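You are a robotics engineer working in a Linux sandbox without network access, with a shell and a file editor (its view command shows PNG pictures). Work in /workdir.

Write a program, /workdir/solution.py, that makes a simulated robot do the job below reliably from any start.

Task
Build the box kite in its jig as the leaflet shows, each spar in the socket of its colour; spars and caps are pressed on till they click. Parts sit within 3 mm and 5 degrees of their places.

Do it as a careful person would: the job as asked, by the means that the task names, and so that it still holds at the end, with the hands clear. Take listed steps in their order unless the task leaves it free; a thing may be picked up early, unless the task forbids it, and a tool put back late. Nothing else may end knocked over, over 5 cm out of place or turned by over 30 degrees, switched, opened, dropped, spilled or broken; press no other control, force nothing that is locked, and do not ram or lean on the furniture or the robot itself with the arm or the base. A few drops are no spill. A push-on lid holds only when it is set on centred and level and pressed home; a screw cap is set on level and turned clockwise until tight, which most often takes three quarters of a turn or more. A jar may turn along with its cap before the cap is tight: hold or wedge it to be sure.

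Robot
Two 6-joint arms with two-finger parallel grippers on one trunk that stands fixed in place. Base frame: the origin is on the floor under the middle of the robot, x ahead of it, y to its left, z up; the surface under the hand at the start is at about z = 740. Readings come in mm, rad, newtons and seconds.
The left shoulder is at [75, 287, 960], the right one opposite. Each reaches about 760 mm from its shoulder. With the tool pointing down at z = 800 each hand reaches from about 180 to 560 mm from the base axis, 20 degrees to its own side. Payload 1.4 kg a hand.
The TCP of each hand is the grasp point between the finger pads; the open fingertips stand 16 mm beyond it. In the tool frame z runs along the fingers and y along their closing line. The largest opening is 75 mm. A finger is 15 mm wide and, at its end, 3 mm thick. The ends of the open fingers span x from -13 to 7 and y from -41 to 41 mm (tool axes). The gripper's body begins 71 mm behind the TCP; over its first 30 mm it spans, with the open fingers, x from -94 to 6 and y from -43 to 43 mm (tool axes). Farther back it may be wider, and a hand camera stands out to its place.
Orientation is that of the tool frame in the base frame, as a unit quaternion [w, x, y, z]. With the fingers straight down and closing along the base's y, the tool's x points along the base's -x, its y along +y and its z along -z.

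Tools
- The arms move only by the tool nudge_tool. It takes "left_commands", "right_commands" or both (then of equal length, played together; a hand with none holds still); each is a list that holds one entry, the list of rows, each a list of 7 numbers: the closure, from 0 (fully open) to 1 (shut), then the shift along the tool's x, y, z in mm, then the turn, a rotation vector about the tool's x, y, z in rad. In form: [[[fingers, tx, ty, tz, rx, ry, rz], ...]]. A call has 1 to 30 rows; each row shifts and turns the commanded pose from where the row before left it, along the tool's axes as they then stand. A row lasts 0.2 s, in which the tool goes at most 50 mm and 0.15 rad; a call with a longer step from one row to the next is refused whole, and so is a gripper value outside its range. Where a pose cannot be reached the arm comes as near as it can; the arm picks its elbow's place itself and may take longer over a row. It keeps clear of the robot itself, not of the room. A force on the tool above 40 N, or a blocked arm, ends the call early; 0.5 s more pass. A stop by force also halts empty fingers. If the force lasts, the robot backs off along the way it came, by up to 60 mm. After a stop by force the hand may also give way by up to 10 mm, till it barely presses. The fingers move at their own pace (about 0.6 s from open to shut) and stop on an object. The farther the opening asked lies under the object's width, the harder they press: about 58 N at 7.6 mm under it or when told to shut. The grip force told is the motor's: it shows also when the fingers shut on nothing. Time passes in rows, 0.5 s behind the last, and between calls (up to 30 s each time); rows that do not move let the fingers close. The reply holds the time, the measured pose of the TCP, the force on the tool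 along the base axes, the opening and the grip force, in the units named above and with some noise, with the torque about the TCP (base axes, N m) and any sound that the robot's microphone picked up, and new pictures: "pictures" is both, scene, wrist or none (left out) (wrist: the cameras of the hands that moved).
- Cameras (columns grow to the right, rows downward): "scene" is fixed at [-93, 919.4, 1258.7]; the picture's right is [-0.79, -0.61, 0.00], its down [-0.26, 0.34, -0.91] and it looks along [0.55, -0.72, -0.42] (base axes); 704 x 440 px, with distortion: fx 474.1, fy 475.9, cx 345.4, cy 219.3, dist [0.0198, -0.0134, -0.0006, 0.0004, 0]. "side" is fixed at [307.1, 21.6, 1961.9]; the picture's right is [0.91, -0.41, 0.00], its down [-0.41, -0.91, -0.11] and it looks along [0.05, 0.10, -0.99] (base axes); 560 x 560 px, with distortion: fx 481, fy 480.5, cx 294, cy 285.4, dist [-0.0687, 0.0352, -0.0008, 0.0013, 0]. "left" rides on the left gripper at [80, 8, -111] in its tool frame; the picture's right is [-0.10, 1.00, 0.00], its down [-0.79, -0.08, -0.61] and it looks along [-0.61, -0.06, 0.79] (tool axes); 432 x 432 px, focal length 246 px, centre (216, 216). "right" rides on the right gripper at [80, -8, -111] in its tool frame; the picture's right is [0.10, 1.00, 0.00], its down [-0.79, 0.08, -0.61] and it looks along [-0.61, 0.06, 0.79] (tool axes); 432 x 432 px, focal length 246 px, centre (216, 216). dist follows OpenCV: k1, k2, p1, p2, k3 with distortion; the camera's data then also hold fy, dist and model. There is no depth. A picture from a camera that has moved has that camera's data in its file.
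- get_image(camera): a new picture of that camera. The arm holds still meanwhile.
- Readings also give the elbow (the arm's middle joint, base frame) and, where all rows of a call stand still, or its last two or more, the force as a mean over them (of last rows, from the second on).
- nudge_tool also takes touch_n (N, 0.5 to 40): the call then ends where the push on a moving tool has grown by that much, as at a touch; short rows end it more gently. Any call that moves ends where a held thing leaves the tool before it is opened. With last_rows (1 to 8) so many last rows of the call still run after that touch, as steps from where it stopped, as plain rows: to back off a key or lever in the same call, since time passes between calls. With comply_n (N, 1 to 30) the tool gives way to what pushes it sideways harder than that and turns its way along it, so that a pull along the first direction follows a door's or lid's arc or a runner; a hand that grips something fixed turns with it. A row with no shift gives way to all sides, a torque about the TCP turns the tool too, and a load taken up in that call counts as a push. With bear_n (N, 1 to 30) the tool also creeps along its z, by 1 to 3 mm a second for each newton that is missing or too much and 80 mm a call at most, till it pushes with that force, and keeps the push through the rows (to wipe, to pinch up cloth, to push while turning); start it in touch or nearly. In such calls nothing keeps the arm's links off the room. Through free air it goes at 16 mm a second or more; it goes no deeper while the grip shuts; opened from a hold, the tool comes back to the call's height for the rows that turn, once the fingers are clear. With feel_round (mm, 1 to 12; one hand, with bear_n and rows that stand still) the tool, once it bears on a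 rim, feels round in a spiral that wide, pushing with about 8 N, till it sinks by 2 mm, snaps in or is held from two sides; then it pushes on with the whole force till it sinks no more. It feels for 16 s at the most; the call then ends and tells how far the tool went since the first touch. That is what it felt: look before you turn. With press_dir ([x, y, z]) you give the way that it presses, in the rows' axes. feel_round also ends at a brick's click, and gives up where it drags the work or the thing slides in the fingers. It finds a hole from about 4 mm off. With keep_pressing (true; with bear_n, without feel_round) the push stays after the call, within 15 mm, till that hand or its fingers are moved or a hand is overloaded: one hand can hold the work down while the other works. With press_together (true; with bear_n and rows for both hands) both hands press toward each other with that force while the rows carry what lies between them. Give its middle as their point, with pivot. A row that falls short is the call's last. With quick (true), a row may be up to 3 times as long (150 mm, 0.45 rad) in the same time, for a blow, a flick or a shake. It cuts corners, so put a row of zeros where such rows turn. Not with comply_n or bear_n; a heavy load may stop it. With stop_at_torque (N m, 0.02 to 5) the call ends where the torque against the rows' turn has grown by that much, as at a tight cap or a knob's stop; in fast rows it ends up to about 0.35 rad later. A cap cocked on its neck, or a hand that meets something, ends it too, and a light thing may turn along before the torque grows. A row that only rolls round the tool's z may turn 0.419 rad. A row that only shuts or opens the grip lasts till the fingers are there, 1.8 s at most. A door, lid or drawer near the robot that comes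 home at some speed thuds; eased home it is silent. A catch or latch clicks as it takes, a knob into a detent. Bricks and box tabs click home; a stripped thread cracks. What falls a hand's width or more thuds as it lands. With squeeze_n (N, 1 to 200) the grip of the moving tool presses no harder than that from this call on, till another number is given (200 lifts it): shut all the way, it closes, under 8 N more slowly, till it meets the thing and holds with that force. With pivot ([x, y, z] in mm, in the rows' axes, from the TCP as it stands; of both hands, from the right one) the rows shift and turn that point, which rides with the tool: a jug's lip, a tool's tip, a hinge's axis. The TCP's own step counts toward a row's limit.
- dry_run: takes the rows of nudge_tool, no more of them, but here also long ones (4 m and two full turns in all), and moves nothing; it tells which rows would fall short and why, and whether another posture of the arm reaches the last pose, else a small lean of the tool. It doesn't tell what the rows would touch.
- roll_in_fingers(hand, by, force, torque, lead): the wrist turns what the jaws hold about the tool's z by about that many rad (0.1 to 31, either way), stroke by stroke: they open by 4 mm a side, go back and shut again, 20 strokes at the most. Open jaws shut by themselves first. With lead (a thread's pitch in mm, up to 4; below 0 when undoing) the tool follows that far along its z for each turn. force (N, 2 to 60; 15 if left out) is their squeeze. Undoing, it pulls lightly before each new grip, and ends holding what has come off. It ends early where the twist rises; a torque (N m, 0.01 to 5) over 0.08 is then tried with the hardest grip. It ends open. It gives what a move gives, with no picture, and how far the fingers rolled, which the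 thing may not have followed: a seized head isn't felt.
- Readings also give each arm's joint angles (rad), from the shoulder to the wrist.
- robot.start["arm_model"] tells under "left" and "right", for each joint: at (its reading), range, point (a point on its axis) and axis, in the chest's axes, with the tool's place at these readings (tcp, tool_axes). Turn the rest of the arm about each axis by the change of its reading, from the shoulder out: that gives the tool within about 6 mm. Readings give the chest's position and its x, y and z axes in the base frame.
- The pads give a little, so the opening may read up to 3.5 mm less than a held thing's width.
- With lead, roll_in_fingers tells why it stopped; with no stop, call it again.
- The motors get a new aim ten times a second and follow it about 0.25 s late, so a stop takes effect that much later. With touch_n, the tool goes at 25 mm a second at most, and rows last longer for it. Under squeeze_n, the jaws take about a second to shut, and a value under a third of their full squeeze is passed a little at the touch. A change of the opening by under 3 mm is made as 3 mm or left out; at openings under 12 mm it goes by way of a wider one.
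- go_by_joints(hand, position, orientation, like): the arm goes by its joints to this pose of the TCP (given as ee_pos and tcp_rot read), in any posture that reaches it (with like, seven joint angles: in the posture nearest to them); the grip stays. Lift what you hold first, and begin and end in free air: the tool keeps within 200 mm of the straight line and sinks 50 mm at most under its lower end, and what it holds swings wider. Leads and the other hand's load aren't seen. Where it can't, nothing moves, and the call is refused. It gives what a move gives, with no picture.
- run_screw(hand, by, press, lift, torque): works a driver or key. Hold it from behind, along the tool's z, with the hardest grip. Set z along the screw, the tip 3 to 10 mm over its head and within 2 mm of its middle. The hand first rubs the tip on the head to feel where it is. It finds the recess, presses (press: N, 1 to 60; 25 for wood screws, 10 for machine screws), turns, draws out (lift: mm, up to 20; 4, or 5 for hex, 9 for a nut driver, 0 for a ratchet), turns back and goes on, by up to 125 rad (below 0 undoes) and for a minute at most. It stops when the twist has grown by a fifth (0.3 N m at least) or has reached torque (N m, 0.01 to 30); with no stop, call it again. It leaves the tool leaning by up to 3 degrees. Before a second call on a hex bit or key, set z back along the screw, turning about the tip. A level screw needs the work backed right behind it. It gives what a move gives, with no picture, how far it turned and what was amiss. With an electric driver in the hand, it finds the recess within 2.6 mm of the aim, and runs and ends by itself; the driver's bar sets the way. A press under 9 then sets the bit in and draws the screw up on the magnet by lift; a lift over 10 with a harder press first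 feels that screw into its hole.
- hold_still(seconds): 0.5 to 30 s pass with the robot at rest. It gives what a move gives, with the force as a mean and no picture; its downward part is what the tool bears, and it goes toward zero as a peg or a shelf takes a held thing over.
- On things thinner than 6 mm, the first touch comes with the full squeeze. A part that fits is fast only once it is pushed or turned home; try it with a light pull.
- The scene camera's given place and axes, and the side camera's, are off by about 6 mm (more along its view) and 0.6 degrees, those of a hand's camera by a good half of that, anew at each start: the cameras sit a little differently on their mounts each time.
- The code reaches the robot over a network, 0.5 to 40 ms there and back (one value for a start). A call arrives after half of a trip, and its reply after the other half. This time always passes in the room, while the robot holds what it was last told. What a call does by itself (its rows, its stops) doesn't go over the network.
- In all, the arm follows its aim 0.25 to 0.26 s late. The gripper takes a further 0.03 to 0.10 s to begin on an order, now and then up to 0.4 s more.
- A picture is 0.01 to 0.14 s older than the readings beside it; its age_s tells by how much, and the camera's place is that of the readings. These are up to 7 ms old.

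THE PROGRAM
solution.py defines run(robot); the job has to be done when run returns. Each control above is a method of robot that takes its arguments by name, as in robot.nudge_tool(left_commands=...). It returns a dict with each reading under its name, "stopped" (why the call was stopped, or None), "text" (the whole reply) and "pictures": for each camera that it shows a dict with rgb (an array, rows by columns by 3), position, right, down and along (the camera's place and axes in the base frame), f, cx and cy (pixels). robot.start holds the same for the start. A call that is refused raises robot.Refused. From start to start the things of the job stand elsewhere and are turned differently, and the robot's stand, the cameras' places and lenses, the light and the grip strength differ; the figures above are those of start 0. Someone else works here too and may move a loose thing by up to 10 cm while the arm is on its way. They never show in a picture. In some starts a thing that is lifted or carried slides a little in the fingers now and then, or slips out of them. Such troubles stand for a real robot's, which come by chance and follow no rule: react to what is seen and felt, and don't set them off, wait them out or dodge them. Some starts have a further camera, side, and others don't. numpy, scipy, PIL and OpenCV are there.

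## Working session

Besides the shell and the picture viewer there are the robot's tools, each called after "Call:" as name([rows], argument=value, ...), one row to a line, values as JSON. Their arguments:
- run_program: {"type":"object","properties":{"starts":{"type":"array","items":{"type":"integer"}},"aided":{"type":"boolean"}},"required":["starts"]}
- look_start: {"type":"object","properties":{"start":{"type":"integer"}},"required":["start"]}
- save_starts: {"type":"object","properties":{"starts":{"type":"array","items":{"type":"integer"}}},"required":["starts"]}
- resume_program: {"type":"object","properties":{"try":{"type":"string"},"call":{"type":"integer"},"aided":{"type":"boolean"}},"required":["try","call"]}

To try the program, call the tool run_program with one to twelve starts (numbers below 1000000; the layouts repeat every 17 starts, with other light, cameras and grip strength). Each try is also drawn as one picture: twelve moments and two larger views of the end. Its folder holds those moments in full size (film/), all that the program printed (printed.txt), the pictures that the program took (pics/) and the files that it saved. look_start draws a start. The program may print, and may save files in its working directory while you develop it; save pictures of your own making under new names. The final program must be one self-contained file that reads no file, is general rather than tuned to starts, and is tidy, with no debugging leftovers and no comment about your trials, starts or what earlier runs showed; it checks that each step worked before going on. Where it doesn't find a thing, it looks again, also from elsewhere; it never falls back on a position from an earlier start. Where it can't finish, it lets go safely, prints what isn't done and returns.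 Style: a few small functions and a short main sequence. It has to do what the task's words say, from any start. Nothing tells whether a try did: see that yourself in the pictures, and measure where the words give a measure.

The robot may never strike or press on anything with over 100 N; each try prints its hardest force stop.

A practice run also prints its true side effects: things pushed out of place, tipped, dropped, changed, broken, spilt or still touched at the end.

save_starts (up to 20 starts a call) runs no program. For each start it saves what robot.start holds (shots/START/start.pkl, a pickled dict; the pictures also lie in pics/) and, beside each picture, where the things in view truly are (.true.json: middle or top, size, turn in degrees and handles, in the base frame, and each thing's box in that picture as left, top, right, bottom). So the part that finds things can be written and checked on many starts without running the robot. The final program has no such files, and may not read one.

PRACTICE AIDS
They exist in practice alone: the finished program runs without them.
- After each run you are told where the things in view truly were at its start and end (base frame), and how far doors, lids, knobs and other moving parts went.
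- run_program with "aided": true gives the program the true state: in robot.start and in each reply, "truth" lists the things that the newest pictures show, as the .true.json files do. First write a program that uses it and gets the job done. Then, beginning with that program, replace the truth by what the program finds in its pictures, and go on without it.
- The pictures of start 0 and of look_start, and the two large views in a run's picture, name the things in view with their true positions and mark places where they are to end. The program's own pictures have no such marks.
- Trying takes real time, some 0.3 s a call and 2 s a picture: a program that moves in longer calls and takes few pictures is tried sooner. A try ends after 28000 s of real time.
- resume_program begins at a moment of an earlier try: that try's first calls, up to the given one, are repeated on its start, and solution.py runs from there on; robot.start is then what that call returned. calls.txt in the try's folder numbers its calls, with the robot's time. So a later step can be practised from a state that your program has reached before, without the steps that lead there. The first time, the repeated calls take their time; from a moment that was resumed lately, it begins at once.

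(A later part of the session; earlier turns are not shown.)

Call:
resume_program(try="017_start0", call=82, aided=true)

```text
start 0: the program ran to its end; ended at 472 s after 84 calls; force stops 0; side effects: bk green is still touched; picture: runs/020_start0/film.png
truly, at the start (base frame, mm): spacer tube middle [444.0, -102.0, 778.0], turned -95.0 degrees; spacer tube middle [441.0, -145.0, 778.0], turned -95.0 degrees; spacer tube middle [437.0, -189.0, 778.0], turned -95.0 degrees; spacer tube middle [434.0, -233.0, 778.0], turned -95.0 degrees; red sail cell middle [329.0, 305.0, 777.0], turned -99.0 degrees; yellow sail cell middle [519.0, 346.0, 777.0], turned -92.0 degrees; head cross middle [321.0, 513.0, 748.0], turned 114.0 degrees; red long spar middle [572.0, -100.0, 876.0], turned -66.0 degrees; end cap middle [261.0, 37.0, 748.0], turned 165.0 degrees; yellow long spar middle [608.0, -181.0, 876.0], turned -66.0 degrees; end cap middle [298.0, 88.0, 748.0], turned 56.0 degrees; green long spar middle [554.0, -60.0, 876.0], turned -66.0 degrees; end cap middle [366.0, -19.0, 749.0], turned 63.0 degrees; blue long spar middle [590.0, -140.0, 876.0], turned -66.0 degrees; end cap middle [258.0, 141.0, 749.0], turned 45.0 degrees; red rung middle [326.0, -448.0, 782.0], turned -90.0 degrees
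truly, at the end (base frame, mm): spacer tube middle [444.0, -102.0, 778.0], turned -95.0 degrees; spacer tube middle [441.0, -145.0, 778.0], turned -95.0 degrees; spacer tube middle [437.0, -189.0, 778.0], turned -95.0 degrees; spacer tube middle [434.0, -233.0, 778.0], turned -95.0 degrees; red sail cell middle [329.0, 305.0, 777.0], turned -99.0 degrees; yellow sail cell middle [519.0, 346.0, 777.0], turned -92.0 degrees; head cross middle [321.0, 513.0, 748.0], turned 114.0 degrees; red long spar middle [354.0, 180.0, 881.0], turned -12.0 degrees; end cap middle [261.0, 37.0, 748.0], turned 165.0 degrees; yellow long spar middle [607.0, -180.0, 876.0], turned -66.0 degrees; end cap middle [298.0, 88.0, 748.0], turned 56.0 degrees; green long spar middle [483.0, 50.0, 899.0], turned -73.0 degrees; end cap middle [366.0, -19.0, 749.0], turned 63.0 degrees; blue long spar middle [484.0, 180.0, 881.0], turned -43.0 degrees; end cap middle [258.0, 141.0, 749.0], turned 45.0 degrees; foot cross middle [420.0, 115.0, 759.0], turned -90.0 degrees
84.0, 180.0, 881.0], 0)]
plan red spar 1.04 right [ -3.06   0.   248.57] 50.0
relook [ 1.5  1.   0.1 -0.1  0.4 -0. ] 0.8919100555647486 145
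at [ 0.6  0.9  0.4  0.  -0.1 -0. ]
gap 4.0 57.7 [-2.3  0.8  1.4  0.1 -0.5  0. ]
measure  grip [ 3.3  0.4 -4.3  0.  -0.4  0.3] 0.85 394 target [-0.7  0.5 -0.9 -0.   0.   0. ] 0.69 rel [-66.4  62.5  17.3]
3.0 2.3 4.3 0.7 in [-0.3 -0.3  1.3] [-0.1 -0.1 -0.2] [5.3, 6.1, 2.3] None 4.0
  [137] heard: snap
press 12 True [1.8, 2.3, 12.6] [-1.6 -2.5 -3.9]
[('red lo', [354.0, 180.0, 881.0], 0), ('yellow', [607.0, -180.0, 876.0], 2), ('green ', [553.0, -60.0, 876.0], 2), ('blue l', [484.0, 180.0, 881.0], 0)]
plan green spar 1.04 right [ -3.06   0.   222.57] 50.0
relook [ 2.   0.5  1.2 -0.1  0.3 -0. ] 0.8462556167489574 167
at [ 0.9 -0.3 -1.5  0.  -0.  -0.2]
gap 4.3 58.3 [-1.4  0.7 -0.6 -0.1 -0.2 -0.1]
measure  grip [ 0.9  0.8  3.2  0.1 -1.4 -0. ] 0.96 103 target [ 0.  0. -0. -0. -0.  0.] 0.0 rel [ 71.8 -64.   12.6]
0.5 1.9 1.9 0.5 in [ 2.   0.3 14. ] [-0.6 -1.6  0.9] [3.4, 4.0, 5.3] None 4.7
  [165] stops so far: 1 | stopped in row 4 (right hand): the arm was blocked; the commanded pose is now the measured one
STOP stopped in row 4 (right hand): the arm was blocked; the commanded pose is now the measured one ht_finger_force: 57.7
right_joint angles: [0.81, 0.656, 0.0, 1.082, 0.71, 2.168, 0.574]
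right_elbow: [185.1, -169.0, 1168.9]
right joints allow a turn about the tool's z of: [1.396, -2.618]
chest position: [-0.0, -0.0, 959.9]
chest axes: [[1.0, 0.0, 0.0], [0.0, 1.0, 0.0], [0.0, 0.0, 1.0]]
stops so far: 1
stopped in row 4 (right hand): the arm was blocked; the commanded pose is now the measured one
  [166] stops so far: 1
Traceback (most recent call last):
  File "solution.py", line 1193, in run
    try: _run(Spy(robot))
         ~~~~^^^^^^^^^^^^
  File "solution.py", line 1133, in run
    a.follow(a.line(goal,2));show(a,goal,'in');b.park(b.other(a));press(a)
                                                                  ~~~~~^^^
  File "solution.py", line 1119, in press
    t=a.follow([q]*4,np.outer(f-np.array([3,2,1,0]),(0,0,-1)))
  File "solution.py", line 639, in follow
    return self.send(self.told_pose(np.clip(commands, JOINT_LOW, JOINT_HIGH)), **options)
           ~~~~~~~~~^^^^^^^^^^^^^^^^^^^^^^^^^^^^^^^^^^^^^^^^^^^^^^^^^^^^^^^^^^^^^^^^^^^^^
  File "solution.py", line 700, in send
    raise Trouble('the %s arm was stopped' % self.side)
<run_path>.Trouble: the right arm was stopped
MARK end call 166 wall 233 cpu 36
```

```bash
cd /workdir; ls; ls src dev runs; wc -l src/*.py dev/*.py
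```

```text
dev
pics
runs
shots
solution.py
src
start0
dev:
a1.py
a2.pkl
a2.py
a3.pkl
a3.py
a4.py
a5.py
a6.py
a7.py
a8.py
a9.py
b1.py
b2.py
b3.py
b4.py
b5.py
build.sh
c1.py
c10.pkl
c10.py
c11.py
c12.py
c13.py
c14.py
c15.py
c2.py
c3.py
c4.pkl
c4.py
c5.py
c6.py
c7.py
c8.py
c9.py
e1.py
e2.py
e3.py
e4.py
ed.py
edge0.py
kin.py
lib.py
mont.py
mot0.py
t1.py
tail.py
vf.py
vis0.py
x1.py
x2.py
x3.py
x4.py
xh.py

runs:
002_start3
003_start0
004_start0
004_start3
004_start5
004_start8
005_start0
005_start3
005_start5
006_start17
007_start17
008_start17
009_start17
012_start0
013_start0
014_start0
014_start2
014_start4
014_start9
015_start0
015_start13
015_start4
015_start7
016_start7
017_start0
017_start7
018_start0
019_start0
020_start0

src:
10_poses.py
20_solids.py
30_shapes.py
40_seeing.py
45_search.py
50_arm.py
60_bench.py
65_calibrate.py
70_find.py
75_planning.py
   128 src/10_poses.py
   104 src/20_solids.py
    96 src/30_shapes.py
   139 src/40_seeing.py
    73 src/45_search.py
   151 src/50_arm.py
   146 src/60_bench.py
    92 src/65_calibrate.py
    84 src/70_find.py
    55 src/75_planning.py
     9 dev/a1.py
    24 dev/a2.py
    34 dev/a3.py
    41 dev/a4.py
    34 dev/a5.py
    25 dev/a6.py
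    20 dev/a7.py
    17 dev/a8.py
    30 dev/a9.py
    18 dev/b1.py
    14 dev/b2.py
     9 dev/b3.py
    29 dev/b4.py
    16 dev/b5.py
     9 dev/c1.py
    25 dev/c10.py
    36 dev/c11.py
    33 dev/c12.py
     7 dev/c13.py
    23 dev/c14.py
    10 dev/c15.py
    19 dev/c2.py
    15 dev/c3.py
    22 dev/c4.py
    51 dev/c5.py
    10 dev/c6.py
    10 dev/c7.py
    22 dev/c8.py
     9 dev/c9.py
    21 dev/e1.py
    23 dev/e2.py
    43 dev/e3.py
    30 dev/e4.py
    10 dev/ed.py
    98 dev/edge0.py
    50 dev/kin.py
    64 dev/lib.py
    11 dev/mont.py
    54 dev/mot0.py
    13 dev/t1.py
    58 dev/tail.py
    12 dev/vf.py
    20 dev/vis0.py
    11 dev/x1.py
    13 dev/x2.py
     9 dev/x3.py
    50 dev/x4.py
    35 dev/xh.py
  2314 total
```

```bash
cd /workdir; cat src/10_poses.py src/20_solids.py src/30_shapes.py
```

```text
"""Builds the box kite in its jig.

The arms first learn their own errors by looking at the jig.  Every part is then
found in the hand cameras' pictures, fetched, lined up under the eye of the other
hand, put on and checked.  Lengths are in mm and angles in rad.
"""
import copy
import itertools

import cv2
import numpy as np
from numpy.linalg import inv, norm
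from scipy import ndimage
from scipy.optimize import least_squares
from scipy.spatial import ConvexHull
from scipy.spatial.transform import Rotation


class Trouble(Exception):
    """A step did not work out."""


class NoWay(Trouble):
    """No free way was found, and nothing has moved."""


# ---------------------------------------------------------------- poses

def shift(x=0.0, y=0.0, z=0.0):
    """Poses (4 x 4) that shift; arrays give stacks of poses."""
    steps = np.stack(np.broadcast_arrays(x, y, z), -1)
    poses = np.tile(np.eye(4), steps.shape[:-1] + (1, 1))
    poses[..., :3, 3] = steps
    return poses


def turn(axis, angle):
    """Poses that turn about the axis 'x', 'y' or 'z'."""
    i, j = {'x': (1, 2), 'y': (2, 0), 'z': (0, 1)}[axis]
    poses = np.tile(np.eye(4), np.shape(angle) + (1, 1))
    poses[..., i, i] = poses[..., j, j] = np.cos(angle)
    poses[..., j, i], poses[..., i, j] = np.sin(angle), -np.sin(angle)
    return poses


def from_step(step):
    """The pose for a shift and a rotation vector."""
    pose = shift(*step[:3])
    pose[:3, :3] = Rotation.from_rotvec(step[3:]).as_matrix()
    return pose


def as_step(pose):
    """The shift and rotation vector of a pose."""
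    return np.concatenate([pose[..., :3, 3], Rotation.from_matrix(pose[..., :3, :3]).as_rotvec()], -1)


def apply(pose, points):
    """Points (n x 3) carried along by a pose or by each of a stack of poses."""
    return np.atleast_2d(points) @ pose[..., :3, :3].swapaxes(-1, -2) + pose[..., None, :3, 3]


def place(pose):
    return pose[..., :3, 3]


def unit(vectors):
    return vectors / np.maximum(norm(vectors, axis=-1, keepdims=True), 1e-9)


def eased(a, b, count):
    """Steps from a to b that start and end gently."""
    return a + np.multiply.outer((1 - np.cos(np.linspace(0, np.pi, count + 1)[1:])) / 2, b - a)


def grid(*ranges):
    """Every combination of the ranges' values, as one flat array for each range."""
    return [values.ravel() for values in np.meshgrid(*ranges, indexing='ij')]


# ---------------------------------------------------------------- arm geometry

SIDES = {'left': 1, 'right': -1}
UPPER_ARM, FOREARM, WRIST, HAND = 264.0, (-60.0, 0.0, 245.0), 73.9, (44.1, 0.0, 166.4)
JOINT_AXES = np.array([[0, 0, 1], [0, 1, 0], [0, 1, 0], [0, 1, 0], [-1, 0, 0], [0, 0, -1.0]])
JOINT_LOW = np.array([-2.0, -1.53, 0.34, -1.53, -1.53, -2.05])
JOINT_HIGH = np.array([2.0, 2.05, 2.65, 1.53, 1.53, 2.05])
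LINK_MASSES = {1: (1.47, (0, 0, 130)), 2: (0.98, (-54, 0, 122)), 3: (0.47, (-15, 0, 55)),
               4: (0.4, (0, 0, 35)), 5: (0.5, (10, 0, 80))}


def link_poses(base, joints):
    """The poses of an arm's six links and of its tool."""
    q = np.moveaxis(joints, -1, 0)
    steps = [base @ turn('z', q[0]), shift(20) @ turn('y', q[1]), shift(z=UPPER_ARM) @ turn('y', q[2]),
             shift(*FOREARM) @ turn('y', q[3]), shift(z=WRIST) @ turn('x', -q[4]), turn('z', -q[5]),
             shift(*HAND)]
    return list(itertools.accumulate(steps, np.matmul))


def joints_for(base, tool):
    """The joint angles for tool poses, elbow up; a pose too far away leaves the elbow straight."""
    wrist = inv(base) @ tool @ inv(shift(*HAND))
    x, y, z = np.moveaxis(place(wrist), -1, 0)
    heading = np.arctan2(y, x)
    rest = turn('z', -heading) @ wrist
    pitch = np.arctan2(rest[..., 0, 2], rest[..., 2, 2]) % (2 * np.pi)
    out, up = np.hypot(x, y) - 20 - WRIST * np.sin(pitch), z - WRIST * np.cos(pitch)
    fore = norm(FOREARM)
    bend = np.arccos(np.clip((out**2 + up**2 - UPPER_ARM**2 - fore**2) / (2 * UPPER_ARM * fore), -1, 1))
    shoulder = np.arctan2(out, up) - np.arctan2(fore * np.sin(bend), UPPER_ARM + fore * np.cos(bend))
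    elbow = bend - np.arctan2(FOREARM[0], FOREARM[2])
    return np.stack([heading, shoulder, elbow, pitch - shoulder - elbow,
                     np.arcsin(np.clip(rest[..., 1, 2], -1, 1)),
                     -np.arctan2(rest[..., 1, 0], rest[..., 1, 1])], -1)


def joint_torques(links, point, force):
    """What a force (N) at a point puts on each joint, in N m."""
    levers = [np.cross(link[..., :3, :3] @ axis, point - place(link)) for link, axis in zip(links, JOINT_AXES)]
    return (np.stack(levers, -2) * np.asarray(force)[..., None, :]).sum(-1) / 1000


def weight_torques(joints):
    """What the arm's own weight puts on each joint."""
    links = link_poses(np.eye(4), joints)
    return sum(joint_torques(links, apply(links[k], middle)[..., 0, :], (0, 0, -9.81 * mass)) * (np.arange(6) <= k)
               for k, (mass, middle) in LINK_MASSES.items())
# ---------------------------------------------------------------- solids

class Solid:
    """A convex piece of a thing.  Its outline is sought in pictures only if it has a material."""

    def __init__(self, corners, material=None):
        self.corners, self.material = np.array(corners, float), material
        hull = ConvexHull(self.corners)
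        self.faces = np.unique(hull.equations.round(5), axis=0)
        self.middle = self.corners.mean(0)
        self.radius = norm(self.corners - self.middle, axis=1).max()
        edges = []
        for i, k in np.ndindex(hull.neighbors.shape):
            j = hull.neighbors[i, k]
            if material and j > i and hull.equations[i, :3] @ hull.equations[j, :3] < 0.9999:
                a, b = self.corners[np.delete(hull.simplices[i], k)]
                count = max(1, int(norm(b - a) / 2.5))
                edges += [(a + (b - a) * (n + 0.5) / count, unit(b - a), hull.equations[i, :3], hull.equations[j, :3])
                          for n in range(count)]
        self.edges = np.reshape(edges, (-1, 4, 3))

    def outline(self, eye):
        """The edge samples (point, direction, two face normals) that bound the solid as the eye sees it."""
        facing = np.einsum('nij,nj->ni', self.edges[:, 2:], eye - self.edges[:, 0]) > 0
        return self.edges[facing[:, 0] != facing[:, 1]]

    def distance(self, points):
        """How far points lie outside, at the least."""
        return (points @ self.faces[:, :3].T + self.faces[:, 3]).max(-1)

    def hides(self, eye, points, grow):
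        """Which points the solid, grown by so much, hides from the eye."""
        height = self.faces[:, :3] @ eye + self.faces[:, 3] - grow
        slope = (points - eye) @ self.faces[:, :3].T + 1e-12
        crossing = -height / slope
        return np.where(slope < 0, crossing, 0).max(1, initial=0) < np.where(slope > 0, crossing, 1).min(1, initial=1)


def lathe(profile, material=None, at=(0, 0)):
    """A solid turned about an upright axis, from (radius, z) pairs."""
    angles = np.linspace(0, 2 * np.pi, 20 if material else 10, endpoint=False)
    return Solid([(at[0] + r * np.cos(a), at[1] + r * np.sin(a), z) for r, z in profile for a in angles], material)


def rod(radius, low, high, material=None, at=(0, 0)):
    return lathe([(radius, low), (radius, high)], material, at)


def block(x, y, z, material=None, yaw=0.0):
    """A box between pairs of bounds, turned about z."""
    return Solid(apply(turn('z', yaw), list(itertools.product(x, y, z))), material)


class Thing:
    """Solids that move together.  The pose is None while it isn't known."""

    def __init__(self, name, solids, pose=None):
        self.name, self.solids, self.pose = name, solids, pose
        corners = np.vstack([solid.corners for solid in solids])
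        self.low, self.high = corners.min(0), corners.max(0)

    def at(self, pose):
        """A copy of the thing in another pose."""
        twin = copy.copy(self)
        twin.pose = pose
        return twin

    def distance(self, points, far):
        """How far points lie from the thing; only roughly where that is more than far."""
        local = apply(inv(self.pose), points)
        gaps = np.maximum(self.low - local, local - self.high).max(-1)
        near = gaps < far
        gaps[near] = np.min([solid.distance(local[near]) for solid in self.solids], 0)
        return gaps

    def hides(self, eye, points, grow):
        back = inv(self.pose)
        eye, points = apply(back, eye)[0], apply(back, points)
        rays, hidden = unit(points - eye), np.zeros(len(points), bool)
        for solid in self.solids:
            way = solid.middle - eye
            near = way @ way - np.maximum(rays @ way, 0)**2 < (solid.radius + grow)**2
            if near.any():
                hidden[near] |= solid.hides(eye, points[near], grow)
        return hidden

    def outline(self, eye):
        """Points on the outline, the edge's direction and the outward direction at each, and their materials."""
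        local_eye = apply(inv(self.pose), eye)[0]
        pieces = [solid.outline(local_eye) for solid in self.solids]
        materials = np.repeat([solid.material or '' for solid in self.solids], [len(piece) for piece in pieces])
        edges = np.concatenate(pieces) @ self.pose[:3, :3].T
        return edges[:, 0] + place(self.pose), edges[:, 1], edges[:, 2] + edges[:, 3], materials

    def probes(self):
        """Points inside the thing, each with its material and a weight, by which to recognise it."""
        found = []
        for solid in self.solids:
            if solid.material not in (None, 'board'):
                length = np.ptp(solid.corners[:, 2])
                found += [(solid.middle + (0, 0, z * length), solid.material, 0.3 if solid.material == 'pale' else 1.0)
                          for z in ((-0.38, 0.38) if length > 40 else (0,))]
        total = sum(weight for _, _, weight in found)
        return [(point, material, weight / total) for point, material, weight in found]
# ---------------------------------------------------------------- the kit and the hands
# A part's origin is the middle of the end that goes on first, with z up as in the finished kite.
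# The jig's origin lies between the mouths of the four sockets.

TABLE_Z, SOCKET_Z, SOCKET_DEPTH = 740.0, 770.0, 17.5
CORNERS = {'red': (-65, 65), 'blue': (65, 65), 'green': (65, -65), 'yellow': (-65, -65)}
HEIGHTS = {'spar': 257.0, 'cell': 75.0, 'tube': 60.0, 'cross': 16.0, 'cap': 21.0}
QUARTERS = np.arange(4) * np.pi / 2


def cross_bars(top):
    """The bars of a cross.  It is their lit top faces that stand out in pictures."""
    return [bar for yaw in QUARTERS + np.pi / 4 for bar in (block((9, 85), (-5, 5), (top - 0.1, top), 'pale', yaw),
                                                           block((9, 85), (-4.8, 4.8), (top - 6, top - 0.2), None, yaw))]


def jig_solids():
    return ([rod(8.33, -14.5, 0, colour, at) for colour, at in CORNERS.items()] + cross_bars(-4)
            + [rod(10.45, -12, -1.8, 'black'), block((-90.1, 90.1), (-90.1, 90.1), (-14.7, -14.6), 'board'),
               block((-89, 89), (-89, 89), (-30, -15))])


def spar_solids(colour):
    return [lathe([(3, 0), (4.1, 1.5), (4.1, 18)], colour), rod(3.7, 10, 79, colour), rod(3.6, 79, 209, 'pale'),
            rod(3.7, 209, 253, colour), lathe([(3.6, 253), (3.6, 255), (2.5, 257)], 'pale')]


def cell_solids(colour):
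    return ([rod(6.8, 0.5, 75, colour, at) for at in CORNERS.values()]
            + [block((64.3, 65.5), (-59, 59), (4, 73), colour, yaw) for yaw in QUARTERS])


def tube_solids(_):
    return [rod(6.8, 0.5, 60, 'pale')]


def cross_solids(_):
    return ([rod(8, 0.5, 15.5, 'black', at) for at in CORNERS.values()] + [rod(10.5, 3, 15.5, 'black')]
            + cross_bars(11))


def cap_solids(_):
    return [lathe([(7.55, 0), (7.55, 14.7), (6.5, 18.2), (3.8, 20.3), (1, 21)], 'black')]


def rack_solids():
    return [block((-40, 40), (-100, 100), (0, 8), 'dark'), block((-12, 12), (-90, 90), (8, 56), 'dark')]


def board_solids():
    return [block((-83, 27), (-100, 100), (0, 8), 'dark')] + [rod(3.5, 8, 24, at=(0, y)) for y in (-66, -22, 22, 66)]


def finger_piece(sections):
    """Part of a finger from sections: z, back x, front x, how far the back recedes, thickness at the front."""
    return Solid([corner for z, back, front, recess, thick in sections
                  for corner in ((back, recess, z), (back, recess + 1.2, z), (front, 0, z), (front, thick, z))], 'black')


def limb(a, b, radius):
    """A rounded bar, and a row of balls (middle, radius) that fills it."""
    ways = unit(np.array([way for way in itertools.product((-1, 0, 1), repeat=3) if any(way)]))
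    count = int(np.ceil(norm(np.subtract(b, a)) / max(radius, 4))) + 1
    return Solid(np.vstack([a + radius * ways, b + radius * ways])), np.c_[np.linspace(a, b, count), [radius] * count]


FINGER_SECTIONS = [(15.3, -5, 4.3, 0.1, 2.3), (13.3, -8.6, 7, 0.1, 2.3), (-12.7, -29.8, 7, 0.7, 6.9),
                   (-26.5, -43, 7, 1.9, 12.7), (-54.4, -70, 7, 2, 24.2), (-68, -90, 7, 4, 24.5)]
FINGER = Thing('finger', [finger_piece(FINGER_SECTIONS[a:b]) for a, b in ((0, 3), (2, 4), (3, 6))])
FINGER_BALLS = np.vstack([limb(*bar)[1] for bar in (
    ((5, 1.5, 14), (5, 4, -12), 2), ((0, 1.5, 14), (-10, 3, -12), 2), ((-5, 1.5, 14), (-42, 1.5, -28), 2),
    ((-42, 3, -32), (-90, 4, -48), 4), ((2, 5, -14), (1, 19, -52), 6), ((-15, 5, -20), (-40, 10, -48), 6))])
PALM = Thing('palm', [block((-94, 8), (-60, 60), (-82, -65)), block((-80, -8), (-48, 48), (-125, -82))])
# link, the ends of a bar in the link's frame, its radius
LIMBS = [(1, (0, 0, 0), (0, 0, 264), 45), (2, (0, 0, 0), (-60, 0, 60), 45), (2, (-60, 0, 60), (-60, 0, 245), 38),
         (3, (0, 0, 0), (0, 0, 74), 36), (3, (-30, 0, 74), (-62, 0, 74), 36), (5, (0, 0, 10), (0, 0, 75), 34),
         (6, (-20, 0, -120), (75, 0, -120), 12), (6, (84, -8, -117), (84, 8, -117), 16)]
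PALM_BALLS = np.vstack([limb((x, -39, -68), (x, 39, -68), 15)[1] for x in np.linspace(-82, -5, 5)])
SHELF = Thing('shelf', [block((-120, 170), (-435, 435), (805, 870)), rod(50, 870, 1700, at=(-70, 0))], np.eye(4))
SHOULDERS = Thing('shoulders', [rod(70, 870, 1100, at=(60, y)) for y in (-300, 300)], np.eye(4))
TABLE = Thing('table', [block((210, 1000), (-1500, 1000), (700, TABLE_Z))], np.eye(4))
KINDS = {'spar': spar_solids, 'cell': cell_solids, 'tube': tube_solids, 'cross': cross_solids, 'cap': cap_solids}


class Part(Thing):
    """A loose part of the kite.  Its `seat` is its pose in the jig's frame, once it is built in."""

    def __init__(self, kind, colour=None):
        super().__init__(colour + ' ' + kind if colour else kind, KINDS[kind](colour))
        self.kind, self.colour, self.height, self.seat = kind, colour, HEIGHTS[kind], None
        points = np.concatenate([solid.edges[:, 0] for solid in self.solids])
        self.skin = points[np.unique((points / 8).round(), axis=0, return_index=True)[1]]

    @property
    def middle(self):
        return place(self.pose @ shift(z=self.height / 2))
```

```bash
cd /workdir; cat src/40_seeing.py src/50_arm.py
```

```text
# ---------------------------------------------------------------- seeing

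# log(R/G), log(G/B) and log brightness against the table's: the mean and the spread of each
MATERIALS = {
    'red': ((1.15, 0.1, -0.4), (0.38, 0.25, 1.5)), 'yellow': ((0.2, 1.4, 0.0), (0.12, 0.42, 1.2)),
    'green': ((-0.6, 0.55, -0.4), (0.28, 0.22, 1.2)), 'blue': ((-0.38, -0.58, -0.35), (0.25, 0.3, 1.2)),
    'black': ((0.02, 0.03, -0.9), (0.1, 0.13, 0.55)), 'pale': ((0.165, 0.43, 0.27), (0.06, 0.09, 0.33)),
    'board': ((0.21, 0.42, 0.1), (0.06, 0.1, 0.35)), 'table': ((0.135, 0.29, -0.1), (0.06, 0.09, 0.6)),
    'dark': ((0.3, 0.23, -0.35), (0.08, 0.1, 0.45)), 'paper': ((0.02, 0.05, 0.6), (0.06, 0.08, 0.45))}


def likeness(tones, material):
    """How much tones look like a material, from 0 to 1."""
    mean, spread = MATERIALS[material]
    return np.exp(-0.5 * (((tones - np.float32(mean)) / np.float32(spread))**2).sum(-1))


def sample(image, pixels, how=cv2.INTER_LINEAR):
    return cv2.remap(image, pixels.astype(np.float32), None, how)


class View:
    """A hand camera's picture, with how the arms and the things stood when it was taken."""

    def __init__(self, arm, picture, arms):
        self.arm, self.rgb = arm, picture['rgb']
        self.focal, self.centre = picture['f'], np.array([picture['cx'], picture['cy']]) - 0.5
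        self.stances = {each: (each.reading, each.play, each.gap) for each in arms}
        self.lab = cv2.cvtColor(self.rgb.astype(np.float32) / 255, cv2.COLOR_RGB2Lab)
        self.refresh()

    def refresh(self):
        """Works out again all that depends on the arms' calibration."""
        joints = {arm: arm.true_joints(reading, play) for arm, (reading, play, _) in self.stances.items()}
        self.robot = [piece for arm in joints for piece in arm.body(joints[arm], self.stances[arm][2], arm is self.arm)]
        self.tool = link_poses(self.arm.base, joints[self.arm])[-1]
        self.camera = self.tool @ self.arm.mount
        red, green, blue = np.moveaxis(np.log(self.rgb / self.arm.cast + 6, dtype=np.float32), -1, 0)
        self.tones = np.stack([red - green, green - blue, (red + green + blue) / 3], -1)
        mean, spread = MATERIALS['table']
        wood = (abs(self.tones[..., :2] - mean[:2]) < spread[:2]).all(-1) & (self.tones[..., 2] > 3.7)
        self.tones[..., 2] -= np.percentile(self.tones[..., 2][wood], 60) if wood.sum() > 2000 else 4.8

    def project(self, points):
        local = apply(inv(self.camera), points)
        return local[:, :2] / np.maximum(local[:, 2:], 1e-3) * self.focal + self.centre

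    def sees(self, points, things):
        """Which points are in the picture and hidden neither by the robot nor by these things."""
        pixels = self.project(points)
        seen = ((pixels > 3) & (pixels < np.array(self.rgb.shape[1::-1]) - 4)).all(1)
        for thing, grow in [(piece, 1.5) for piece in self.robot] + [(thing, 0.4) for thing in things]:
            seen[seen] = ~thing.hides(place(self.camera), points[seen], grow)
        return seen

    def past(self, things):
        """A picture that is 1 where the camera looks past the robot and these things, and else 0."""
        rows, columns = self.rgb.shape[:2]
        down, right = grid(np.arange(3.5, rows, 8), np.arange(3.5, columns, 8))
        ends = apply(self.camera, 900 * np.c_[(np.c_[right, down] - self.centre) / self.focal, np.ones(len(down))])
        hidden = np.any([piece.hides(place(self.camera), ends, 5) for piece in self.robot + things], 0)
        return cv2.resize(np.float32(~hidden).reshape(rows // 8, -1), (columns, rows))

    def edges(self, thing, others, reach, slide):
        """Looks across the thing's visible outline, slid by some pixels, for edges of its colours.

        Gives the points, their outward directions in the picture, and rows of offsets with a score for each.
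        """
        eye = place(self.camera)
        points, along, outward, materials = thing.outline(eye)
        seen = self.sees(points + 1.5 * unit(eye - points), others) & ~thing.hides(eye, points, -0.15)
        points, along, outward, materials = points[seen], along[seen], outward[seen], materials[seen]
        steps = np.arange(-reach - 2, reach + 2.1, 0.5)
        if not len(points):
            return points, np.zeros((0, 2)), np.zeros((0, len(steps) - 8)), np.zeros((0, len(steps) - 8))
        pixels = self.project(points)
        lengthwise = unit(self.project(points + 0.1 * along) - pixels)
        across = lengthwise[:, ::-1] * (1, -1)
        across *= np.sign(((self.project(points + 0.1 * outward) - pixels) * across).sum(1))[:, None]
        lines = (pixels + slide)[:, None] + steps[:, None] * across[:, None]
        lab, tones = (sum(sample(image, lines + k * lengthwise[:, None], cv2.INTER_CUBIC) for k in (-1, 0, 1)) / 3
                      for image in (self.lab, self.tones))
        slope = norm((lab[:, 4:] + lab[:, 3:-1] - lab[:, 1:-3] - lab[:, :-4]) * (0.3, 0.5, 0.5), axis=2)
        before, here, after = slope[:, 1:-3], slope[:, 2:-2], slope[:, 3:-1]
        like = np.zeros(tones.shape[:2])
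        for material in set(materials):
            like[materials == material] = likeness(tones[materials == material], material)
        inside, outside = np.maximum(like[:, :-8], like[:, 1:-7]), like[:, 8:]
        scores = (here > before) * (here >= after) * np.clip((here - 1.5) / 6, 0, 1)
        scores *= 0.05 + 0.95 * np.sqrt(inside) * inside / (inside + outside + 0.02)
        offsets = steps[4:-4] + np.clip(0.25 * (before - after) / np.minimum(before - 2 * here + after, -1e-6), -1, 1)
        return points, across, offsets, scores

    def pull(self, points, across):
        """How many pixels along `across` each point's image goes for a millimetre along x, y and z."""
        local = apply(inv(self.camera), points)
        ways = np.c_[across, -(across * local[:, :2]).sum(1) / local[:, 2]] * self.focal / local[:, 2:]
        return ways @ self.camera[:3, :3].T


def fit(doubts, views, scene, reach=8.0, slack=0.7):
    """Moves things till their outlines lie on the edges in the views.

    A doubt is a thing, a frame, and how far the thing may be off along and round that frame's axes.  Each view
    may be off by `slack` pixels.  Each thing gets its `support`, the share of its outline that was found, `sighted`,
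    the number of outline points in view, and its `doubt`, the covariance that is left in that frame.
    """
    starts = [thing.pose for thing, _, _ in doubts]
    scale = np.concatenate([spread for _, _, spread in doubts]
                           + [(each, each, 0.2) for each in np.broadcast_to(slack, len(views))])
    first, state = 6 * len(doubts), np.zeros(len(scale))
    for span in [span for span in (reach, reach / 2, reach / 4) if span > 2] + [2.0]:
        rows = []
        for (i, (thing, frame, _)), (j, view) in itertools.product(enumerate(doubts), enumerate(views)):
            own = slice(first + 3 * j, first + 3 * j + 3)
            *slide, swell = state[own] * scale[own]
            points, across, offsets, scores = view.edges(thing, [t for t in scene if t is not thing], span, slide)
            pull = view.pull(points, across)
            effect = np.zeros((len(points), len(scale)))
            effect[:, 6 * i:6 * i + 3] = pull @ frame[:3, :3]
            effect[:, 6 * i + 3:6 * i + 6] = np.cross(points - place(frame), pull) @ frame[:3, :3]
            effect[:, own] = np.c_[across, np.ones(len(points))]
            rows.append((effect * scale, offsets - swell, scores, np.full(len(points), i),
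                         np.full(len(points), 150 / (150 + len(points)))))
        effect, offsets, scores, owner, share = map(np.concatenate, zip(*rows))
        change = np.zeros(len(scale))
        for width in np.geomspace(span / 2, max(span / 6, 0.6), 10):
            votes = scores * np.exp(-0.5 * ((offsets - (effect @ change)[:, None]) / width)**2)
            found = votes.sum(1) + 1e-9
            weighted = effect.T * share * found / (found + 0.3) / width**2
            information = weighted @ effect + np.eye(len(scale))
            change = np.linalg.solve(information, weighted @ ((votes * offsets).sum(1) / found) - state)
        state += change
        for i, (thing, frame, _) in enumerate(doubts):
            own = slice(6 * i, 6 * i + 6)
            thing.pose = frame @ from_step(state[own] * scale[own]) @ inv(frame) @ starts[i]
            thing.sighted = (owner == i).sum()
            thing.support = np.minimum(2.5 * found[owner == i], 1).sum() / (thing.sighted + 3)
            thing.doubt = (inv(information) * np.outer(scale, scale))[own, own]
# ---------------------------------------------------------------- an arm

CAMERA_MOUNTS = {'left': (80.3, 7.37, -111.8, -0.4967, -0.5475, 1.6015),
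                 'right': (80.8, -7.6, -110.7, -0.534, -0.484, 1.4153)}
OPEN = 75.0
STIFFNESS = np.array([80, 80, 80, 10, 10, 10.0])               # N m a rad
FRICTION = np.array([5, 13, 11, 9, 8, 8]) / 1000               # how far a joint trails its command
PLAY = np.array([2.8, 2, 2, 1.7, 2.8, 1.5]) / 1000             # how far a link is free on either side of its motor
TAKE_UP = np.array([0.4, 0.2, 0.2, 0.2, 0.2, 0.2])             # N m that take up that play
SAG = np.array([0.7, 0.95, 0.6, 3, 3, 3]) / 1000               # rad a N m


class Arm:
    """An arm with what is known of its errors.  `joints` are the links' true angles, `reading` the motors'."""

    def __init__(self, robot, side):
        self.robot, self.side = robot, side
        self.given_base = self.base = shift(60, 300 * SIDES[side], 960)
        self.mount = from_step(CAMERA_MOUNTS[side])
        self.offsets, self.sag, self.friction, self.cast = np.zeros(6), SAG, FRICTION, np.ones(3)
        self.reading = self.told_joints(robot.start['arm_model'][side]['at'])
        self.command = self.told_pose(self.reading)
        self.play, self.drag, self.trim = np.zeros(6), np.zeros(6), np.zeros(6)
        self.aim, self.opening, self.load, self.grip = self.reading, OPEN, None, None
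        limbs = [(link, *limb(*bar)) for link, *bar in LIMBS]
        self.limbs = [(link, Thing(side + ' arm', [solid])) for link, solid, _ in limbs]
        self.limb_balls = [(link, balls[2 * (link == 1):]) for link, _, balls in limbs] + [(6, PALM_BALLS)]
        self.note(robot.start)

    def told_joints(self, angles):
        sign = SIDES[self.side]
        return np.array([-sign * angles[0], angles[1], angles[3], angles[4], sign * (angles[5] - np.pi / 2),
                         sign * angles[6]])

    def told_pose(self, reading):
        return link_poses(self.given_base, reading)[-1]

    def note(self, reply):
        """Takes in the readings of a reply."""
        tool = shift(*reply[self.side + '_ee_pos'])
        tool[:3, :3] = Rotation.from_quat(np.roll(reply[self.side + '_tcp_rot'], -1)).as_matrix()
        reading = joints_for(self.given_base, tool)
        self.play = np.clip(self.play + (reading - self.reading) / PLAY, -1, 1)
        self.reading, self.gap, self.reply = reading, reply[self.side + '_finger_gap'], reply

    def true_joints(self, reading, play):
        """The links' angles.  `play` tells, from -1 to 1, which way each motor has last turned."""
        torques = weight_torques(reading) - STIFFNESS * FRICTION * play
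        return reading + self.offsets + self.sag * torques + PLAY * np.clip(torques / TAKE_UP, -1, 1)

    @property
    def joints(self):
        return self.true_joints(self.reading, self.play)

    @property
    def tool(self):
        return link_poses(self.base, self.joints)[-1]

    def reach(self, tools):
        """The joint angles for tool poses, and how far these stay inside the joints' ranges."""
        joints = joints_for(self.base, tools)
        motors = joints - self.offsets
        return joints, np.minimum(motors - JOINT_LOW, JOINT_HIGH - motors).min(-1)

    def body(self, joints, gap, hand_only=False):
        """The arm as things that hide others and stand in the way."""
        links = link_poses(self.base, joints)
        hand = [FINGER.at(links[-1] @ np.diag([1, sign, 1, 1]) @ shift(y=gap / 2)) for sign in (1, -1)]
        return hand + [PALM.at(links[-1])] + [thing.at(links[link]) for link, thing in self.limbs if not hand_only]

    def balls(self, joints, gap):
        """The middles and radii of balls that fill the arm."""
        fingers = [(6, (FINGER_BALLS + (0, gap / 2, 0, 0)) * (1, sign, 1, 1)) for sign in (1, -1)]
        links, groups = link_poses(self.base, joints), fingers + self.limb_balls
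        return (np.concatenate([apply(links[link], balls[:, :3]) for link, balls in groups], -2),
                np.concatenate([balls[:, 3] for _, balls in groups]))

    def follow(self, path, forces=(0, 0, 0), **options):
        """Goes through rows of joint angles, leading each joint by its friction and pushing with the forces."""
        path = np.array(path)
        links = link_poses(self.base, path)
        drags = []
        for joints in path:
            self.drag, self.aim = np.clip(self.drag + (joints - self.aim) / 0.001, -1, 1), joints
            drags.append(self.drag)
        motors = 2 * path - self.offsets - self.true_joints(path - self.offsets, np.array(drags))
        push = joint_torques(links, place(links[-1]), forces) * (1 / STIFFNESS + self.sag)
        commands = motors + push + self.trim + self.friction * drags
        return self.send(self.told_pose(np.clip(commands, JOINT_LOW, JOINT_HIGH)), **options)

    def glide(self, path, gain=0.35):
        """Follows a path through free air, comes to rest, and learns from how far each joint fell short."""
        before = self.joints
        self.follow([*path, path[-1]])
        short = gain * np.clip(self.aim - self.joints, -0.01, 0.01) * (abs(self.aim - before) > 0.001)
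        self.trim, self.friction = self.trim + 0.55 * short, self.friction + 0.45 * short * self.drag
        self.aim = self.joints

    def line(self, goal, step):
        """Joint angles that take the tool straight to a pose, in steps of about so many mm."""
        start = link_poses(self.base, self.aim)[-1]
        move = as_step(inv(start) @ goal)
        count = int((norm(move[:3]) + 150 * norm(move[3:])) / step) + 2
        joints, room = self.reach(np.array([start @ from_step(part) for part in eased(0, move, count)]))
        if room.min() < -0.02:
            raise Trouble('the %s arm does not reach that far' % self.side)
        return joints

    def move(self, goal, step=8.0):
        self.glide(self.line(goal, step))

    def home_in(self, goal, points=(0, 0, 0)):
        """Goes straight to a pose in ever shorter moves, till these points of the tool are on that line."""
        start = self.tool
        way, move = unit(place(goal) - place(start)), as_step(inv(start) @ goal)
        for share in (0.4, 0.65, 0.8, 0.9, 0.96, 1, 1, 1):
            self.glide(self.line(shift(*(share - 1) * norm(move[:3]) * way) @ goal, 3.0), gain=0.8)
            off = norm(np.cross(apply(self.tool, points) - apply(goal, points), way), axis=1).max()
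            print('%.1f' % off, end=' ')  # dev
            if share > 0.7 and off < 0.7:
                break

    def fingers(self, opening, **options):
        self.opening = opening
        self.send([self.command] * 3, **options)

    def rest(self):
        """Tells the arm to stay where it is, so that its command is known again."""
        self.command = self.told_pose(self.reading)
        turned = np.roll(Rotation.from_matrix(self.command[:3, :3]).as_quat(), 1)
        self.note(self.robot.go_by_joints(hand=self.side, position=place(self.command).tolist(), orientation=turned.tolist(),
                                          like=self.reply[self.side + '_joint angles']))
        self.aim, self.drag = self.joints, np.zeros(6)

    def send(self, tools, **options):
        """Sends commanded tool poses as rows.  Gives the text of the replies."""
        rows, text = [], ''
        for tool in tools:
            step = as_step(inv(self.command) @ tool)
            count = int(max(norm(step[:3]) / 48, norm(step[3:]) / 0.14)) + 1
            for between in [self.command @ from_step(step * (k + 1) / count) for k in range(count)]:
                rows.append([float(1 - self.opening / OPEN), *as_step(inv(self.command) @ between).tolist()])
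                self.command = between
        for first in range(0, len(rows), 30):
            self.note(self.robot.nudge_tool(**{self.side + '_commands': [rows[first:first + 30]]}, **options))
            text += self.reply['text']
            if self.reply['stopped'] or 'out of reach' in self.reply['text']:
                print('STOP', self.reply['stopped'], self.reply['text'][-400:])  # dev
                self.rest()
                raise Trouble('the %s arm was stopped' % self.side)
        return text
```

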